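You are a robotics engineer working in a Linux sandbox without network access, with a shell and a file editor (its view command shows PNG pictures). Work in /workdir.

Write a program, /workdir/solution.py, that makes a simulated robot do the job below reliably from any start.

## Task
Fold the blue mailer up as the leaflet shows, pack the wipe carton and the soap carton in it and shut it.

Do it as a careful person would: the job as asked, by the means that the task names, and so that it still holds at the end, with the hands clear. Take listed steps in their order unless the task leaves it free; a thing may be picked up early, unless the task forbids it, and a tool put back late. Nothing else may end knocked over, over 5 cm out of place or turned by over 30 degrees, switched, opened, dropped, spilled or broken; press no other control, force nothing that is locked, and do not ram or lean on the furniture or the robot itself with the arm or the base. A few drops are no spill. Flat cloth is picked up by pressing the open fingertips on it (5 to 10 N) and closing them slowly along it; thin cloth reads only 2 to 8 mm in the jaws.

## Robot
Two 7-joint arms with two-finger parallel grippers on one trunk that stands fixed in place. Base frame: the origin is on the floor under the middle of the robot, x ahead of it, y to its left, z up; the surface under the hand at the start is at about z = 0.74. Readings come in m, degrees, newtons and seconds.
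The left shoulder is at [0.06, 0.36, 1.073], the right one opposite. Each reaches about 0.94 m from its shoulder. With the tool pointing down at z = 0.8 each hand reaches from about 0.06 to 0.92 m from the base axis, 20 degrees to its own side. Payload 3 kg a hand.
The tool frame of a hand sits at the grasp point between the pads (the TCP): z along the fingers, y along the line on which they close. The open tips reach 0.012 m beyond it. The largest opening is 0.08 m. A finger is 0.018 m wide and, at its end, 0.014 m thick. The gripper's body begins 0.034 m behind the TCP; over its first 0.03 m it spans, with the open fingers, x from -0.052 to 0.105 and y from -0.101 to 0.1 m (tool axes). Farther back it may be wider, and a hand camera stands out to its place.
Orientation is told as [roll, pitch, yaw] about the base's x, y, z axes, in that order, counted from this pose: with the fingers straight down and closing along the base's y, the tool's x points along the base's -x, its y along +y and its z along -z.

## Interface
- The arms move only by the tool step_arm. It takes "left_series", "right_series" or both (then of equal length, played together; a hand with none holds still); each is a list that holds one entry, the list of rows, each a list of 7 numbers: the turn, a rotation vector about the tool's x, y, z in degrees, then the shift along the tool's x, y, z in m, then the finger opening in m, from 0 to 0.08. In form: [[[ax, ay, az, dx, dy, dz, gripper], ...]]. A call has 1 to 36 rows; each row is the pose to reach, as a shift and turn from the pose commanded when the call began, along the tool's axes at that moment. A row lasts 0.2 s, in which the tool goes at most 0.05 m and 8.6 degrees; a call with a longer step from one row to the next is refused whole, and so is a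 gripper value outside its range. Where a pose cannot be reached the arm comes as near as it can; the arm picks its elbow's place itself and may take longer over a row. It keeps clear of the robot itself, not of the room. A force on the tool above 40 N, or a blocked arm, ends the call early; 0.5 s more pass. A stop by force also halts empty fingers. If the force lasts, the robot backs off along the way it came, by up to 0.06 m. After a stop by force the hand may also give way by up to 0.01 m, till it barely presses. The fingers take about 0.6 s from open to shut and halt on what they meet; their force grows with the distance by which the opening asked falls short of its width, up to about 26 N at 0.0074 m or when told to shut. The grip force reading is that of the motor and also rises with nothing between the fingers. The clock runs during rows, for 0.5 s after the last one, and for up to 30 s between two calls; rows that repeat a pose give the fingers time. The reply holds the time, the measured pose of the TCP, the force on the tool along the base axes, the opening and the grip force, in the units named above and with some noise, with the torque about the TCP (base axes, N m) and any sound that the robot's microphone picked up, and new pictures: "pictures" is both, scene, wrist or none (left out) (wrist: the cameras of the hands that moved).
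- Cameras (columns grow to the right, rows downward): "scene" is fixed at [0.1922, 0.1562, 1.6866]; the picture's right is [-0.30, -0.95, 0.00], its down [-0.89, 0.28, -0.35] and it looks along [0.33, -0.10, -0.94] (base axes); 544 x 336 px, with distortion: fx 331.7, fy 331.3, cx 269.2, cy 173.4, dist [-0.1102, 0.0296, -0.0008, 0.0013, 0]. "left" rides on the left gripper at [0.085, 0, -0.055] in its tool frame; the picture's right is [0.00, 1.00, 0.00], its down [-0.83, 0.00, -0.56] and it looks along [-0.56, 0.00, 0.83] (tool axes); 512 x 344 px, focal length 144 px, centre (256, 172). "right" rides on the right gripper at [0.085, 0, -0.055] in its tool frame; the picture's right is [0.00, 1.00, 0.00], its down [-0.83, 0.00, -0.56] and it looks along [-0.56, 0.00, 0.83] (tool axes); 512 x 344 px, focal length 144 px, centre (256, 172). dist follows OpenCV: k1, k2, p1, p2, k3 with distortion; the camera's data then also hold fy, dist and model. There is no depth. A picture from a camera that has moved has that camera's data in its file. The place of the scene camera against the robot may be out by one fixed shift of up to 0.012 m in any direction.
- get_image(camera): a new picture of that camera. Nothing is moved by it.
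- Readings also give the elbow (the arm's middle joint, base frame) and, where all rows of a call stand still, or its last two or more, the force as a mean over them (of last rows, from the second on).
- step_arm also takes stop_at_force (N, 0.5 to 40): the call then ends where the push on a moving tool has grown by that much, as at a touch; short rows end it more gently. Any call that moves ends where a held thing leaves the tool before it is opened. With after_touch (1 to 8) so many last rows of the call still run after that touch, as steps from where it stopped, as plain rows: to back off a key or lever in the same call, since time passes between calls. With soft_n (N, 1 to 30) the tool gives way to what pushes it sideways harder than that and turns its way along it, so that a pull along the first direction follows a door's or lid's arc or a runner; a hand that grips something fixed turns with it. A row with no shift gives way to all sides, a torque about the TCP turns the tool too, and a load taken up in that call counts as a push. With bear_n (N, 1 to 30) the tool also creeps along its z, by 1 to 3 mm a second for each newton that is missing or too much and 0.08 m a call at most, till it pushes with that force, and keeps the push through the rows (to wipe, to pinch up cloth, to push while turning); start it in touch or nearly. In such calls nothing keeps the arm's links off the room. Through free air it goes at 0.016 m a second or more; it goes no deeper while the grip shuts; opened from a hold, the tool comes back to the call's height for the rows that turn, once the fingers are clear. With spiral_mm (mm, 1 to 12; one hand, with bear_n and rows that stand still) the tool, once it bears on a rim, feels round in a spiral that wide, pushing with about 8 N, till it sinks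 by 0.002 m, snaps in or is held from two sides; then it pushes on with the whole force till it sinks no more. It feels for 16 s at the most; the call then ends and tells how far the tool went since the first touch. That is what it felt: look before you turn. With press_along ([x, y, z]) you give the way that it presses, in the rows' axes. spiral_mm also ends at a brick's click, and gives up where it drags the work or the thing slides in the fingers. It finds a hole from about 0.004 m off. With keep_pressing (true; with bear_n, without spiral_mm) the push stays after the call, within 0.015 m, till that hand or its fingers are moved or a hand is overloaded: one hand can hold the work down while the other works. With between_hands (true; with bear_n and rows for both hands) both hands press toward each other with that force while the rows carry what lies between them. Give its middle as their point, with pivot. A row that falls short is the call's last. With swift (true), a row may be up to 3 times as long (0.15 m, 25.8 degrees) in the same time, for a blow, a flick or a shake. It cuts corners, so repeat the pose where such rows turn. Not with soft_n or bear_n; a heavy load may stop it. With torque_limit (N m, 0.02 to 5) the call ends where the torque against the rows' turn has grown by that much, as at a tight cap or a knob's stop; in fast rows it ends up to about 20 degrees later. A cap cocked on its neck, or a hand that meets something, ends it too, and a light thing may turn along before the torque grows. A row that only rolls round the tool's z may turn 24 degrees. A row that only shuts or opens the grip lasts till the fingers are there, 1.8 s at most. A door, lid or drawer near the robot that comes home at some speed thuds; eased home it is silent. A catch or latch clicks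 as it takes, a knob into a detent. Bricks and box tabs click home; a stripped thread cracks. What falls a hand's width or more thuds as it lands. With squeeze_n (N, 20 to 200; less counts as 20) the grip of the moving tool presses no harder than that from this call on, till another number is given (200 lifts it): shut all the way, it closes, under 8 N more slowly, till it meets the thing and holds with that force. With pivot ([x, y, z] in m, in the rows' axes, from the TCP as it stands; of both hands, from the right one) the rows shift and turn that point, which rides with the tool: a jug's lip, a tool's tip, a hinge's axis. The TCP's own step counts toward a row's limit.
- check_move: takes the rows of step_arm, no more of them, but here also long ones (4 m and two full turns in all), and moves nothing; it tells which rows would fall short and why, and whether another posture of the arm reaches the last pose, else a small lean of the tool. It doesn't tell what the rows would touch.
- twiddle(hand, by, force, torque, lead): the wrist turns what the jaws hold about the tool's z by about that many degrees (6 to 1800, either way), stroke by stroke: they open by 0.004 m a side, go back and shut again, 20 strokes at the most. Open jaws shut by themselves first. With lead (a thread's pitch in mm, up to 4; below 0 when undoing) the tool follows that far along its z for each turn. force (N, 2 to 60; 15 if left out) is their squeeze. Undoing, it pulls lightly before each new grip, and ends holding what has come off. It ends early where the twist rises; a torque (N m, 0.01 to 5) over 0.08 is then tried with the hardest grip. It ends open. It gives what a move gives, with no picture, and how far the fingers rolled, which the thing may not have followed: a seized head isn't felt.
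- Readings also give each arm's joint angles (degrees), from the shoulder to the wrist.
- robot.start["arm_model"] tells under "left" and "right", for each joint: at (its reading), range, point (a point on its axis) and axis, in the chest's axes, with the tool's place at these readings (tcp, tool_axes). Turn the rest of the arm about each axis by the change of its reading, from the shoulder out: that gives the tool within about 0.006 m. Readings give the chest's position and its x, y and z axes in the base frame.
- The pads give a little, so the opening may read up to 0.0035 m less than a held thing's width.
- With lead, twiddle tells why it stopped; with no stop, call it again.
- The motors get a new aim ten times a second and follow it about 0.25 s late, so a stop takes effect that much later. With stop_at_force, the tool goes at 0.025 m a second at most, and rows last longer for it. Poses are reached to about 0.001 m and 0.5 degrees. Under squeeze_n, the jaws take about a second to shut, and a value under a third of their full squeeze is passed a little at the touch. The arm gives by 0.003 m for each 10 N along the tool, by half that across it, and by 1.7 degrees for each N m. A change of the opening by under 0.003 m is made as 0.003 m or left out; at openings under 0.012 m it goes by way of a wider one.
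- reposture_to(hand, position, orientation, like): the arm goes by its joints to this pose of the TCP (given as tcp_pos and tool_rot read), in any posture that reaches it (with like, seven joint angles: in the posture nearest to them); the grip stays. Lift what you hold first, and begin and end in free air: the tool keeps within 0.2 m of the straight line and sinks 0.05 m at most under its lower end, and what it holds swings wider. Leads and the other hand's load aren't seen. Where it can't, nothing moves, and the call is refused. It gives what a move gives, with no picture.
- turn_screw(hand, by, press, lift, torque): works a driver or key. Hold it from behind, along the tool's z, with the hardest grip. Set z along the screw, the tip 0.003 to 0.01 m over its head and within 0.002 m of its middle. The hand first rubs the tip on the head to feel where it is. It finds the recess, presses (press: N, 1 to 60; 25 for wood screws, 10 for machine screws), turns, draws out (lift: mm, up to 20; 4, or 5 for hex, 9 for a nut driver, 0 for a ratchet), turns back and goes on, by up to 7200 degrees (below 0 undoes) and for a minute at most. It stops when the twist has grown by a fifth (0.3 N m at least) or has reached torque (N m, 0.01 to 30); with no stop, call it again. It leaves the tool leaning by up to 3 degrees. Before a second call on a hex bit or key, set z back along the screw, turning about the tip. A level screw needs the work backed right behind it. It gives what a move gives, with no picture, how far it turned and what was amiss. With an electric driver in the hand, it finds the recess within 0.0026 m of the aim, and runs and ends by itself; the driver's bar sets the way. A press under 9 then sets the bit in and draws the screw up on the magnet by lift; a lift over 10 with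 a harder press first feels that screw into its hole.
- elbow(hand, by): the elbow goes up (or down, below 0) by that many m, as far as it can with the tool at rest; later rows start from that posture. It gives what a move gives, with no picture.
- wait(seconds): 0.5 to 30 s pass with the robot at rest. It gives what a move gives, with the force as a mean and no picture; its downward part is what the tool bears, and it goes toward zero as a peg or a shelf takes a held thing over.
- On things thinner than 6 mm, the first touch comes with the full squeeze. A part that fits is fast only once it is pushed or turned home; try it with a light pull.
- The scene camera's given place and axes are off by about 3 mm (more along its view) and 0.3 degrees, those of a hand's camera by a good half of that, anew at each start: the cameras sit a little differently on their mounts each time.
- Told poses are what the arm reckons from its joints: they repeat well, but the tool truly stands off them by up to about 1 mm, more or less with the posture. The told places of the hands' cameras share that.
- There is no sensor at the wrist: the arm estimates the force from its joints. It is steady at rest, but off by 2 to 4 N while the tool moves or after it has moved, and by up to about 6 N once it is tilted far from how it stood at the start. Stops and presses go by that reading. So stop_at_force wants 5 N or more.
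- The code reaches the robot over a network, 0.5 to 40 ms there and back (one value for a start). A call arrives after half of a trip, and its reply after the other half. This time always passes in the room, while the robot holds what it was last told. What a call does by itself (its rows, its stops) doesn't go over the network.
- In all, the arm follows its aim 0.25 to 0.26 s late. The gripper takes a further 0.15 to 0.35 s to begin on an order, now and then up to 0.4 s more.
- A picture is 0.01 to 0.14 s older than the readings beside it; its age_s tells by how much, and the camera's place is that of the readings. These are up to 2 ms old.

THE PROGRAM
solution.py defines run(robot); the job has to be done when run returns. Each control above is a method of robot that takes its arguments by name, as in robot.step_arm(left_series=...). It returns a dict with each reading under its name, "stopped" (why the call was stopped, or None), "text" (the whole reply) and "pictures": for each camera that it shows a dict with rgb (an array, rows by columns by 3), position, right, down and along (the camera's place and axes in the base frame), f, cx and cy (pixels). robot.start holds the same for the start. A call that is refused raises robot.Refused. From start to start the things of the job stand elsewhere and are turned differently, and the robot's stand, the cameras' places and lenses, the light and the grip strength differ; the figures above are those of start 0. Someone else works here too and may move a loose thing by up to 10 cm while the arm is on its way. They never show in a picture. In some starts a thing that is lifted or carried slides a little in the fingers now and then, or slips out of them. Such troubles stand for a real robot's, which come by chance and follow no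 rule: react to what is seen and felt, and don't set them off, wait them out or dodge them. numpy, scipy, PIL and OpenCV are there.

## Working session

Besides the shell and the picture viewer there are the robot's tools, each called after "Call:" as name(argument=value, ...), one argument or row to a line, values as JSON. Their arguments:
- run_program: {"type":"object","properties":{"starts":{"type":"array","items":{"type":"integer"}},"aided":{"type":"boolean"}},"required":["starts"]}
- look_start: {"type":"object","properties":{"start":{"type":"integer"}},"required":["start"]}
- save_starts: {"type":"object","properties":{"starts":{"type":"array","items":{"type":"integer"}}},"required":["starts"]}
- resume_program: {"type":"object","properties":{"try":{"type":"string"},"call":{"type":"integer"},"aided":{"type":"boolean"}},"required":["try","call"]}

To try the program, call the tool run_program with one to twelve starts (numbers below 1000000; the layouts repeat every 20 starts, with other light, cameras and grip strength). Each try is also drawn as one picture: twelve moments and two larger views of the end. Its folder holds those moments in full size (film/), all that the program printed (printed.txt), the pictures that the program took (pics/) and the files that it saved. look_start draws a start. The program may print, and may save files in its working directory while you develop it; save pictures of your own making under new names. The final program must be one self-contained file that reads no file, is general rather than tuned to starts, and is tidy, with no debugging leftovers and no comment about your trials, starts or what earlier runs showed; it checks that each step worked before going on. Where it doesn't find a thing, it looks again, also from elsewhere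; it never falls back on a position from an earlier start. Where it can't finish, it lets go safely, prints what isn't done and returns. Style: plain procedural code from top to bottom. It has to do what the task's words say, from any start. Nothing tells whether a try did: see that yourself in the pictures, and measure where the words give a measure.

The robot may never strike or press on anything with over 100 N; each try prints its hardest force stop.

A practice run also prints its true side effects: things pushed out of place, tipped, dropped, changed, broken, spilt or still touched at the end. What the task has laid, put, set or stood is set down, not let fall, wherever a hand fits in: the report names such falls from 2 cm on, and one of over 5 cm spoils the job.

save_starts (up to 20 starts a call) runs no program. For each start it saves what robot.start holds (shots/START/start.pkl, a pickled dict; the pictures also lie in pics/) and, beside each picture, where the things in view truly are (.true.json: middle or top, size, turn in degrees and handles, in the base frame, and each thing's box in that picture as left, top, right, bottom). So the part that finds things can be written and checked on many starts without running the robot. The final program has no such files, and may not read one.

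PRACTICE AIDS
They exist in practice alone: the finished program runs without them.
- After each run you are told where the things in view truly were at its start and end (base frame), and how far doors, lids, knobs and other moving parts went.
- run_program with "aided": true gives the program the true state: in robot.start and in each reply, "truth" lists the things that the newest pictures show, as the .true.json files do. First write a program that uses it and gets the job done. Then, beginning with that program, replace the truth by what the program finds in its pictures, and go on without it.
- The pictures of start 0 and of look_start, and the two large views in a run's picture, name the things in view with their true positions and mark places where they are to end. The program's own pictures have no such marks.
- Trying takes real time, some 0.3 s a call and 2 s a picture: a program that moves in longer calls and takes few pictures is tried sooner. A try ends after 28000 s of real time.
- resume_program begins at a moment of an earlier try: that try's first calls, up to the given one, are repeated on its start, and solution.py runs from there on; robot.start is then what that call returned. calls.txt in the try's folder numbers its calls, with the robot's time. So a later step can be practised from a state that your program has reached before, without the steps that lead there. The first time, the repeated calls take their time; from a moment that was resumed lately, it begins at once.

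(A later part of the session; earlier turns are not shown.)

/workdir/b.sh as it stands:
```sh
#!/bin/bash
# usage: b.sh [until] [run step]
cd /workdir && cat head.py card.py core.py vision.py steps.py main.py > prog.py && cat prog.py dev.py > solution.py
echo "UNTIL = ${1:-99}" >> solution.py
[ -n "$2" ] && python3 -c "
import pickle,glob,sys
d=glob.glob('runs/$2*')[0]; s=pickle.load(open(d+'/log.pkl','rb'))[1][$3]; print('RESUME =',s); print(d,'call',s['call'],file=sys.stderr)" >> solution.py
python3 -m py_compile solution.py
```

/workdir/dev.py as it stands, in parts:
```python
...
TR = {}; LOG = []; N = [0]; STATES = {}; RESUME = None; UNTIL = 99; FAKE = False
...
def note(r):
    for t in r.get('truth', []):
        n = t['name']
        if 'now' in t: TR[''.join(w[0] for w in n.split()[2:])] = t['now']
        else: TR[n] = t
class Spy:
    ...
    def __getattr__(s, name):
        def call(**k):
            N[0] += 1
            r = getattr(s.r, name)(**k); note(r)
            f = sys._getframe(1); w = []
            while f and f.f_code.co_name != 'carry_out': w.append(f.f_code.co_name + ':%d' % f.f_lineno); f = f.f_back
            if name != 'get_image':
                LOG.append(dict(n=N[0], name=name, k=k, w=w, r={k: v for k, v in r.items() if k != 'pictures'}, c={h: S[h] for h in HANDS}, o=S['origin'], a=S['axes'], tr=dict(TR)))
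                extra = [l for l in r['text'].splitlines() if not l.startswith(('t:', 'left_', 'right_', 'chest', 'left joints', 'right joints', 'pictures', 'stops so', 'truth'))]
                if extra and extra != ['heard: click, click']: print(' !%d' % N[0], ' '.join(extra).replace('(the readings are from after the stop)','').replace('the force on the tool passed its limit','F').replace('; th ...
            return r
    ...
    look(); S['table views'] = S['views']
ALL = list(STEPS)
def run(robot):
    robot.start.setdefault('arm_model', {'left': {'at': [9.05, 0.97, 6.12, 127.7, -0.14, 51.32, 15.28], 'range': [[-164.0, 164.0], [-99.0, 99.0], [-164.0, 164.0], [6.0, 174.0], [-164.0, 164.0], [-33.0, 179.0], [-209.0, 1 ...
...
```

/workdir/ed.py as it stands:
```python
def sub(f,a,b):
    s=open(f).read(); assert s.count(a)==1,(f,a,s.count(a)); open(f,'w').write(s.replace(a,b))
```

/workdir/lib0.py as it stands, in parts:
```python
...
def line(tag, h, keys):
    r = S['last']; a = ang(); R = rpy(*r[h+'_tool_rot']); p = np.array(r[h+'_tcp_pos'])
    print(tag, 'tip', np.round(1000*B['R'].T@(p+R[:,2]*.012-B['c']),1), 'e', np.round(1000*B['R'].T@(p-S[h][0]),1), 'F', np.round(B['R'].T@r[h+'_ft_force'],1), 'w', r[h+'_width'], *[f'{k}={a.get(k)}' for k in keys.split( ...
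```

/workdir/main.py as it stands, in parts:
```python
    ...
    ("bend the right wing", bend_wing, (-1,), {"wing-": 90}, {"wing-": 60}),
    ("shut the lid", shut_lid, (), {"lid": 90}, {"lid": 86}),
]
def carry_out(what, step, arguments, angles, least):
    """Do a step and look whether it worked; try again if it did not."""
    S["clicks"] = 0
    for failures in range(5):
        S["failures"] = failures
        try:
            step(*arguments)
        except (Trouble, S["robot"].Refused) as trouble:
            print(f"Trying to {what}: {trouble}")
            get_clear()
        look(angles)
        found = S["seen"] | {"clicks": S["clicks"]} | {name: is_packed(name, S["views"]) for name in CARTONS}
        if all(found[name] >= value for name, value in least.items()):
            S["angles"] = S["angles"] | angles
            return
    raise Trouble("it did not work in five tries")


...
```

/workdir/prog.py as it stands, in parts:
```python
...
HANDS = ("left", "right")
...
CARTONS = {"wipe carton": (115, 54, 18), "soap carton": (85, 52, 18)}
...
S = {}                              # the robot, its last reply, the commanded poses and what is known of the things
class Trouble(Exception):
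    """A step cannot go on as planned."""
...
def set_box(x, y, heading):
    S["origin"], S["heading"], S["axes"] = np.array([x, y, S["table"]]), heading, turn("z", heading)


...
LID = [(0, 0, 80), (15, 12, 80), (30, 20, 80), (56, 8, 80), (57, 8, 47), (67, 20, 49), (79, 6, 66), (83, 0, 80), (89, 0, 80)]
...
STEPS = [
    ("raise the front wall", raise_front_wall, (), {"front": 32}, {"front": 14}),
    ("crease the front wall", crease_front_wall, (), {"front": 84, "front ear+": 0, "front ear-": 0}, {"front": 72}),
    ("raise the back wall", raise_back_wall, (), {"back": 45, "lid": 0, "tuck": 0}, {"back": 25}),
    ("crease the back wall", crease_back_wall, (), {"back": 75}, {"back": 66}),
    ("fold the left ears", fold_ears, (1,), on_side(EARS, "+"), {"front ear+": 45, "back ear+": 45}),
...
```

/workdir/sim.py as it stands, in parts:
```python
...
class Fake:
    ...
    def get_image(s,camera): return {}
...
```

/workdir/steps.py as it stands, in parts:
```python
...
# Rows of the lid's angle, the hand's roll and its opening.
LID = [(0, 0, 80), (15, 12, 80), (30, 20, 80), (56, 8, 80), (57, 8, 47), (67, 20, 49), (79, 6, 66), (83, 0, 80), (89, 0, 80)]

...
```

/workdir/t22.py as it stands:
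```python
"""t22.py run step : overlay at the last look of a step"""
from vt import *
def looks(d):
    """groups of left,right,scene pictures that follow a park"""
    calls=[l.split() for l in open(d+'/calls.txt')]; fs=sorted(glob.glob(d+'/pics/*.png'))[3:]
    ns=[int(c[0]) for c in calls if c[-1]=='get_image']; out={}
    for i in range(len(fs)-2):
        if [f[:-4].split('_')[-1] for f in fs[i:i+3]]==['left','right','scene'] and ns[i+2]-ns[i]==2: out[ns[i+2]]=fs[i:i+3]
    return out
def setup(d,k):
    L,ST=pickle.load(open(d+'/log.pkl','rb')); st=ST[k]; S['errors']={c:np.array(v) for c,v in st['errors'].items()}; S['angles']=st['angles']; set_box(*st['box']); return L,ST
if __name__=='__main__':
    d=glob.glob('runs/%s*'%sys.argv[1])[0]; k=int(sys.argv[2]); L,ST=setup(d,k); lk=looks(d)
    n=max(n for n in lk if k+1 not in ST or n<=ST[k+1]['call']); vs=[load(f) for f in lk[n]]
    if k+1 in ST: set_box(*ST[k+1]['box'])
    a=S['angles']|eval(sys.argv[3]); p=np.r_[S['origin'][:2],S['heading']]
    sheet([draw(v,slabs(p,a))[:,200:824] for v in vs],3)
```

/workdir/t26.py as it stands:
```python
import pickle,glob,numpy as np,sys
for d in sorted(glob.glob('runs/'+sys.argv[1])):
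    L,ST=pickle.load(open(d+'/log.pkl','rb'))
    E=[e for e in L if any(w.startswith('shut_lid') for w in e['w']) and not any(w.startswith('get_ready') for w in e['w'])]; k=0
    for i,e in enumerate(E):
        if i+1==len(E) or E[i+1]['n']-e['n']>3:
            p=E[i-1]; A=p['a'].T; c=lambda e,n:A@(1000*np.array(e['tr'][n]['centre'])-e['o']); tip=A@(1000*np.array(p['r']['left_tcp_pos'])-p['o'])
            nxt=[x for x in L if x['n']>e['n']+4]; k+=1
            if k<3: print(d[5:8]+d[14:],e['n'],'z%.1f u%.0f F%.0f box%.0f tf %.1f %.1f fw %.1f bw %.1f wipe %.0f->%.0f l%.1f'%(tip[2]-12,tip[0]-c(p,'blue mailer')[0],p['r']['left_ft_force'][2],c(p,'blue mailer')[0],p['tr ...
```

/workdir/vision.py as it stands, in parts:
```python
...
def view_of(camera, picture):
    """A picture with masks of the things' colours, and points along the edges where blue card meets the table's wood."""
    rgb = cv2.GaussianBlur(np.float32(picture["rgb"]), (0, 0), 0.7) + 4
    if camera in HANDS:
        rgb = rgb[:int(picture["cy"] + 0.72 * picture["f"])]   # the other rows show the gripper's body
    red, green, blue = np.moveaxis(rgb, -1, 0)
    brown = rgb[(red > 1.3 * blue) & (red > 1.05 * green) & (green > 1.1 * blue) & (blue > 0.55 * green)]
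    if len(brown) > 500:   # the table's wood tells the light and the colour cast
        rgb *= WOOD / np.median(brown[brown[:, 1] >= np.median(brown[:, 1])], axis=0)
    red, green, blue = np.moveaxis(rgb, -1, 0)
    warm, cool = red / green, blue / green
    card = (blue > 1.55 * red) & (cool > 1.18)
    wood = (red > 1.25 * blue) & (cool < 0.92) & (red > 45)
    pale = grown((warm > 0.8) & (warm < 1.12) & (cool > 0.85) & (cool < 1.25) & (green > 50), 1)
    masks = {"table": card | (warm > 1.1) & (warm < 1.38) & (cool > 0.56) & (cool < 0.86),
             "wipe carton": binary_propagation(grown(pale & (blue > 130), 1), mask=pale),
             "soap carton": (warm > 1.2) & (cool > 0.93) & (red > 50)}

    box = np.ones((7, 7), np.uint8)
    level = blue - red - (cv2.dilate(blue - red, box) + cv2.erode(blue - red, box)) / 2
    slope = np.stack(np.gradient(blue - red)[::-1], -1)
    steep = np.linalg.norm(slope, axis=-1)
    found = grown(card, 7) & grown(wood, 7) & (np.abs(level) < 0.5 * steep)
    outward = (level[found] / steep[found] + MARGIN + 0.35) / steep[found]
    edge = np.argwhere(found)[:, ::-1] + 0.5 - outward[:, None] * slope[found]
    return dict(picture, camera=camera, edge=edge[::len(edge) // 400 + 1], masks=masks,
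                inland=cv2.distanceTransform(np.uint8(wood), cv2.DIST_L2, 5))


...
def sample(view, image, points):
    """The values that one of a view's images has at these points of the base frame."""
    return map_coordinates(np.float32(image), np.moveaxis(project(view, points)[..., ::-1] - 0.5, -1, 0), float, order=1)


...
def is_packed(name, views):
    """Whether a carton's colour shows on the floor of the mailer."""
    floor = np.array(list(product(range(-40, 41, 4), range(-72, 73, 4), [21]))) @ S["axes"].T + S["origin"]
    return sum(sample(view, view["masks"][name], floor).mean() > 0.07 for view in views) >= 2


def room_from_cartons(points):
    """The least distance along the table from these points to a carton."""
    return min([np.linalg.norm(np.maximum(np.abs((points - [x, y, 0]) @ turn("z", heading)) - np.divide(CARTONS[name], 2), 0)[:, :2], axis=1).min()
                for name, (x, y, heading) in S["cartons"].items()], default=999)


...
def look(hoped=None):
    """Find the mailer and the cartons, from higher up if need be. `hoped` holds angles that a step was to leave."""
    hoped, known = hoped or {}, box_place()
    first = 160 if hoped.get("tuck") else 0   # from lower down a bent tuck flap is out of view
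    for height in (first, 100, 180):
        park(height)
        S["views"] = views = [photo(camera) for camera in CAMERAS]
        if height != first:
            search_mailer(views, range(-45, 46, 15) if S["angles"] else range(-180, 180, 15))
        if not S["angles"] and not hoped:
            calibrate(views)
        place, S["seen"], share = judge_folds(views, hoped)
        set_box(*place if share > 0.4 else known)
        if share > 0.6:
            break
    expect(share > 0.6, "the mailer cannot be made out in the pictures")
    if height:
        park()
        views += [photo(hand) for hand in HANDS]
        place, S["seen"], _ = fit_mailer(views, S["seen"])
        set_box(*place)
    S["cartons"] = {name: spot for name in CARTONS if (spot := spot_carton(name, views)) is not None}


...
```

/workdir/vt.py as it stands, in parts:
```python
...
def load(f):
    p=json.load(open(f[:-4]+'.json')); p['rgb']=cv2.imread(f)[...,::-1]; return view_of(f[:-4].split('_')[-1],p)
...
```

```bash
cd /workdir && python3 - <<'E'
from ed import sub
sub('steps.py','(30, 20, 80), (56, 8, 80), (57, 8, 47), (67','(30, 20, 80), (58, 0, 80), (58, 0, 64), (59, 8, 47), (67')
sub('vision.py','''    masks = {"table": card''','''    masks = {"card": card,
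             "table": card''')
sub('vision.py','''def room_from_cartons(points):''','''def is_shut(views):
    """Whether the hands' cameras see no card above the top of the far side wall."""
    air = np.array([(u, -105, 80) for u in range(-55, -14, 5)])
    return all(sample(view, view["masks"]["card"], air * [1, side, 1] @ S["axes"].T + S["origin"]).mean() < 0.6
               for hand, side in zip(HANDS, (1, -1)) for view in views if view["camera"] == hand)


def room_from_cartons(points):''')
sub('main.py','''{"lid": 86}),''','''{"lid": 86, "shut": True}),''')
sub('main.py','''        found = S["seen"] | {"clicks": S["clicks"]} | {name: is_packed(name, S["views"]) for name in CARTONS}
''','''        found = S["seen"] | {"clicks": S["clicks"], "shut": is_shut(S["views"])} | {name: is_packed(name, S["views"]) for name in CARTONS}
''')
sub('dev.py','''            if name != 'get_image':
''','''            if name != 'get_image':
                if TR and any(x.startswith('shut_lid') for x in w): note(s.r.get_image(camera='left')); N[0] += 1
''')
E
./b.sh; cat vt.py | head -20; cat > t34.py <<'E'
from t22 import *
import multiprocessing
def work(d):
    L,ST=pickle.load(open(d+'/log.pkl','rb')); o=[]
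    if 13 not in ST or 0 not in ST: return ''
    lk=looks(d); setup(d,13)
    for n in [n for n in lk if n>ST[13]['call']][:2]:
        t=([e for e in L if e['n']>n] or L[-1:])[0]['tr']; b=[e for e in L if e['n']<n][-1]['tr']['blue mailer']; set_box(*(1000*np.array(b['centre'][:2])),b['yaw']+90)
        vs=[load(f) for f in lk[n][:2]]
        o.append('l%.0f '%t['l']+' '.join('/'.join('%.1f'%sample(v,v['masks']['card'],np.array([(u,-105*s,z) for u in range(-55,-14,5)])@S['axes'].T+S['origin']).mean() for v,s in zip(vs,(1,-1))) for z in (72,80))+' '+str(is_shut(vs))[0])
    return d[6:8]+d[14:]+' '+' ; '.join(o)
R=multiprocessing.Pool(2).map(work,sorted(glob.glob('runs/'+sys.argv[1])))
ok=[r for r in R if re.fullmatch(r'\d+ l(89|9\d) 0.0/0.0 0.0/0.0 T',r)]; print(len(ok),'clean'); print(*[r for r in R if r and r not in ok],sep='\n')
E
python3 t34.py '0[67][01345]*'
```

```text
import json,pickle,time,glob,sys
exec(open('head.py').read()+open('card.py').read()+open('vision.py').read())
from scipy.optimize import least_squares
np.set_printoptions(precision=1, suppress=True, linewidth=200)
LAY=pickle.load(open('layouts.pkl','rb'))
S.update(table=740.,errors={c:np.zeros(6) for c in ('left','right','scene')},angles={})
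def load(f):
    p=json.load(open(f[:-4]+'.json')); p['rgb']=cv2.imread(f)[...,::-1]; return view_of(f[:-4].split('_')[-1],p)
def draw(v,solids,k=2):
    im=cv2.resize(np.uint8(np.clip(v['rgb']*1.3,0,255))[...,::-1],None,fx=k,fy=k,interpolation=cv2.INTER_CUBIC)
    for s in solids: cv2.polylines(im,[np.int32(cv2.convexHull(np.float32(project(v,s)))*k*16-8)],True,(0,255,255),1,cv2.LINE_AA,4)
    for p,r in zip(v['edge'],misfit([v],solids)): cv2.circle(im,tuple(np.int32(p*k)),1,(0,255,0) if abs(r)<1 else (0,0,255) if r>0 else (255,0,255),-1)
    return im[30*k:310*k,:512*k] if v['camera']=='scene' else im[::-1,::-1][45*k:325*k]
def sheet(ims,cols,f='v/a.png'):
    ims=ims+[ims[0]*0]*(-len(ims)%cols); cv2.imwrite(f,np.vstack([np.hstack(ims[i:i+cols]) for i in range(0,len(ims),cols)]))
def truth(n): b=LAY[n]['blue mailer']; return np.array([1000*b['centre'][0],1000*b['centre'][1],b['yaw']+90.])
54 clean
65276 l76 0.0/0.0 0.0/0.0 T ; l91 0.0/0.0 0.0/0.0 T
70262 l76 0.0/0.0 0.0/0.0 T ; l77 0.0/0.0 0.0/0.0 T
70272 l76 0.0/0.0 0.0/0.0 T ; l76 0.0/0.0 0.0/0.0 T
70280 l76 0.0/0.0 0.0/0.0 T ; l77 0.0/0.0 0.0/0.0 T
70284 l76 0.0/0.0 0.0/0.0 T ; l77 0.0/0.0 0.0/0.0 T
70285 l76 0.0/0.0 0.0/0.0 T ; l77 0.0/0.0 0.0/0.0 T
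70288 l77 0.0/0.0 0.0/0.0 T ; l77 0.0/0.0 0.0/0.0 T
70289 l76 0.0/0.0 0.0/0.0 T ; l77 0.0/0.0 0.0/0.0 T
70297 l76 0.0/0.0 0.0/0.0 T ; l90 0.0/0.0 0.0/0.0 T
70298 l76 0.0/0.0 0.0/0.0 T ; l77 0.0/0.0 0.0/0.0 T
75309 l52 0.0/0.0 0.0/0.0 T
75315 l76 0.0/0.0 0.0/0.0 T ; l91 0.0/0.0 0.0/0.0 T
```

```bash
cd /workdir && python3 t26.py '075*'; python3 - <<'E'
import json,glob,cv2,numpy as np,pickle
ims=[]
for n in range(0,40,2):
    st=pickle.load(open('shots/%d/start.pkl'%n,'rb')); p=st['pictures']['left' if n%4 else 'right']; im=np.uint8(p['rgb'])[...,::-1].copy()
    for k in (0.72,0.82): cv2.line(im,(100,int(p['cy']+k*p['f'])),(200,int(p['cy']+k*p['f'])),(0,0,255),1)
    ims.append(im[230:330,100:420]); print(round(p['f']),end=' ')
cv2.imwrite('v/a.png',np.vstack([np.hstack(ims[i:i+4]) for i in range(0,20,4)]))
E
```

```text
075309 390 z70.3 u-33 F22 box-21 tf 95.4 90.9 fw 89.6 bw 90.6 wipe 3->-4 l51.5
075312 427 z63.7 u-34 F5 box-20 tf 89.8 89.8 fw 89.2 bw 91.2 wipe 4->5 l90.9
075313 408 z63.7 u-37 F7 box-17 tf 90.5 90.5 fw 89.2 bw 91.2 wipe 5->4 l90.9
075314 348 z63.9 u-35 F5 box-19 tf 90.4 90.4 fw 89.2 bw 91.2 wipe 3->3 l90.9
075315 348 z63.9 u-33 F7 box-22 tf 90.6 100.3 fw 89.2 bw 91.2 wipe 3->3 l75.6
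075315 367 z63.9 u-54 F2 box-0 tf 90.3 90.3 fw 89.3 bw 91.1 wipe 3->3 l90.8
075316 424 z63.9 u-32 F11 box-23 tf 90.3 90.1 fw 89.3 bw 91.1 wipe 4->5 l90.6
075317 369 z63.9 u-32 F8 box-23 tf 90.8 90.8 fw 89.2 bw 91.2 wipe 4->4 l90.9
075318 390 z64.2 u-37 F9 box-18 tf 90.1 90.1 fw 89.3 bw 91.2 wipe 4->4 l90.9
075319 359 z63.7 u-36 F6 box-18 tf 90.0 90.0 fw 89.3 bw 91.1 wipe 4->4 l90.9
075329 388 z64.1 u-36 F7 box-18 tf 90.4 90.4 fw 89.2 bw 91.2 wipe 4->2 l90.8
144 144 144 144 144 144 144 144 144 144 144 144 144 144 144 144 144 144 144 144 
```

View /workdir/v/a.png

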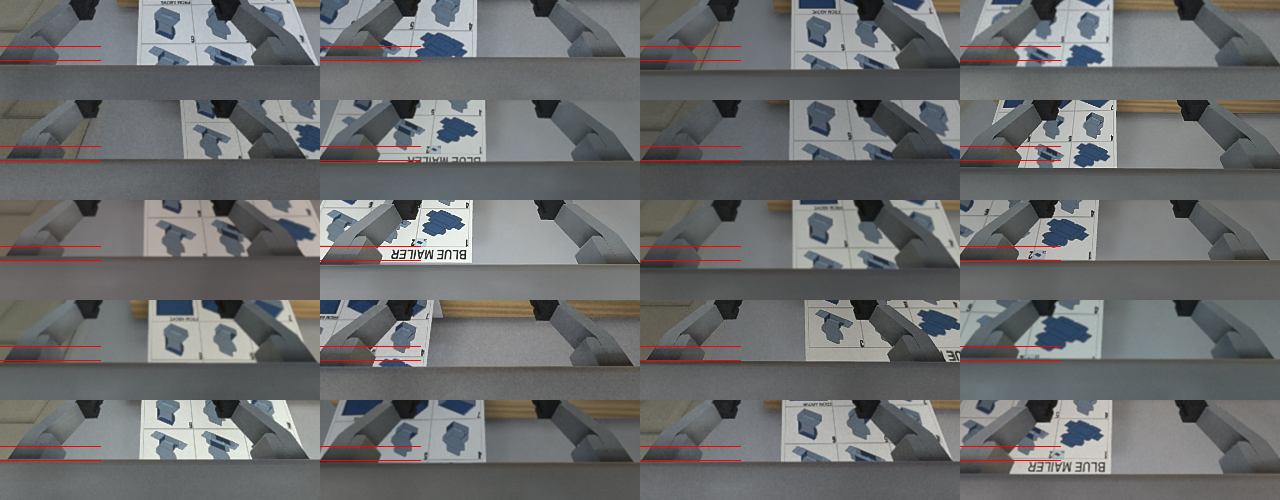

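```bash
cd /workdir && python3 lg.py 075_start315 344 349 fw bw tf llw rlw riw liw box | cut -c1-240;  python3 lg.py 075_start315 363 368 l fw bw tf llw rlw box | cut -c1-240; python3 lg.py 074_start310 372 376 l fw bw tf llw rlw box | cut -c1-240
```

```text
344 shut_lid:1050 L-46,11,78 e0.2,0.5,1.0 F2,2,3 w66.6 fw=90.1 bw=91.2 tf=102.6 llw=90.2 rlw=89.6 riw=90.9 liw=89.9 box -18,-1,1 1 t0 
345 shut_lid:1050 L-53,11,76 e0.3,0.8,1.0 F1,1,3 w80.0 fw=90.1 bw=91.2 tf=99.3 llw=90.1 rlw=89.6 riw=90.9 liw=89.9 box -22,-1,1 1 t0 
346 shut_lid:1050 L-55,10,68 e-0.1,0.5,1.7 F-1,3,6 w79.8 fw=89.5 bw=91.2 tf=95.1 llw=90.1 rlw=89.6 riw=90.9 liw=89.9 box -22,-1,1 1 t0 
347 shut_lid:1051 L-55,10,64 e-0.5,0.4,2.7 F-1,2,7 w80.0 fw=89.2 bw=91.2 tf=90.6 llw=90.1 rlw=89.6 riw=91.0 liw=89.9 box -22,-1,1 1 t0 
348 shut_lid:1052 L-54,10,169 e0.0,-0.3,0.0 F-1,1,0 w80.0 fw=89.2 bw=91.1 tf=100.3 llw=90.1 rlw=89.6 riw=91.0 liw=89.9 box -21,-1,1 1 t0 
349 park:205 L-21,250,160 e-0.6,0.0,0.3 F-1,1,1 w80.0 R-20,-250,160 e-0.1,0.3,-0.2 F0,-0,-0 w79.7 fw=89.2 bw=91.1 tf=100.3 llw=90.1 rlw=89.6 riw=91.0 liw=89.9 box -21,-1,1 1 t0 
363 shut_lid:1050 L-46,10,77 e-0.3,-0.3,0.3 F0,1,2 w65.7 l=78.6 fw=89.2 bw=91.1 tf=98.8 llw=90.1 rlw=89.6 box -0,-1,1 0 t0 
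364 shut_lid:1050 L-54,10,75 e-0.3,-0.0,0.4 F1,1,0 w80.0 l=82.5 fw=89.3 bw=91.1 tf=96.2 llw=90.1 rlw=89.6 box -0,-1,1 0 t0 
365 shut_lid:1050 L-54,10,68 e0.3,-0.1,0.8 F-1,3,2 w80.0 l=88.0 fw=89.2 bw=91.1 tf=91.8 llw=90.1 rlw=89.6 box -0,-1,1 0 t0 
366 shut_lid:1051 L-54,10,64 e0.2,-0.2,1.3 F-0,2,2 w80.0 l=91.0 fw=89.3 bw=91.1 tf=90.3 llw=90.1 rlw=89.6 box -0,-1,1 0 t0 
367 shut_lid:1052 L-55,10,169 e-0.1,-0.4,-0.3 F-0,1,-0 w80.0 l=90.8 fw=89.3 bw=91.1 tf=90.3 llw=90.1 rlw=89.6 box -0,-1,1 0 t0 
368 park:205 L-20,250,161 e-0.4,0.4,0.6 F1,0,1 w80.0 R-20,-250,160 e-0.1,0.1,0.2 F1,0,0 w79.7 l=90.8 fw=89.3 bw=91.1 tf=90.3 llw=90.1 rlw=89.6 box -0,-1,1 0 t0 
372 shut_lid:1048 L-54,10,76 e0.1,-0.1,1.0 F3,0,5 w80.0 l=-0.7 fw=90.3 bw=91.2 tf=99.2 llw=90.2 rlw=89.0 box -21,-1,1 1 t0 
373 shut_lid:1048 L-54,10,68 e0.0,-0.2,1.1 F1,0,6 w79.7 l=-0.7 fw=89.6 bw=91.0 tf=94.4 llw=90.2 rlw=89.0 box -21,-1,1 1 t0 
374 shut_lid:1049 L-55,10,64 e-0.2,-0.4,2.5 F1,2,7 w79.7 l=-0.7 fw=89.4 bw=91.0 tf=90.2 llw=90.2 rlw=89.1 box -21,-1,1 1 t0 
375 shut_lid:1050 L-54,10,170 e0.8,0.3,0.2 F4,-1,-1 w79.7 l=-0.7 fw=89.4 bw=91.0 tf=90.2 llw=90.2 rlw=89.1 box -21,-1,1 1 t0 
376 park:205 L-20,250,160 e0.0,0.5,-0.3 F1,-1,-1 w79.7 R-20,-250,160 e0.3,0.1,0.1 F-1,-1,1 w79.7 l=-0.7 fw=89.4 bw=91.0 tf=90.2 llw=90.2 rlw=89.1 box -21,-1,1 1 t0 
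```

```bash
cd /workdir && python3 - <<'E'
from ed import sub
sub('vision.py','''    first = 160 if hoped.get("tuck") else 0   # from lower down a bent tuck flap is out of view''','''    first = 160 if hoped.get("tuck") or hoped.get("lid") else 0   # from lower down these are out of view''')
sub('vision.py','(u, -105, 80)','(u, -105, 90)')
sub('dev.py','''ALL = list(STEPS)
''','''ALL = list(STEPS); PROVOKE = True; _dwell = dwell
def dwell(p, t):
    if PROVOKE and sys._getframe(1).f_code.co_name == 'shut_lid' and not S['failures'] and STATES[13]['call'] % 4 == 1:
        print('pressing hard'); return _dwell([(p[0][0] - [0, 0, 6], *p[0][1:])], t)
    return _dwell(p, t)
_between = between
def between(k):
    if PROVOKE and k[-1] == LID[-1] and not S['failures'] and STATES[13]['call'] % 2 == 0: raise Trouble('provoked')
    return _between(k)
''')
E
./b.sh
```

```text
(no output)
```

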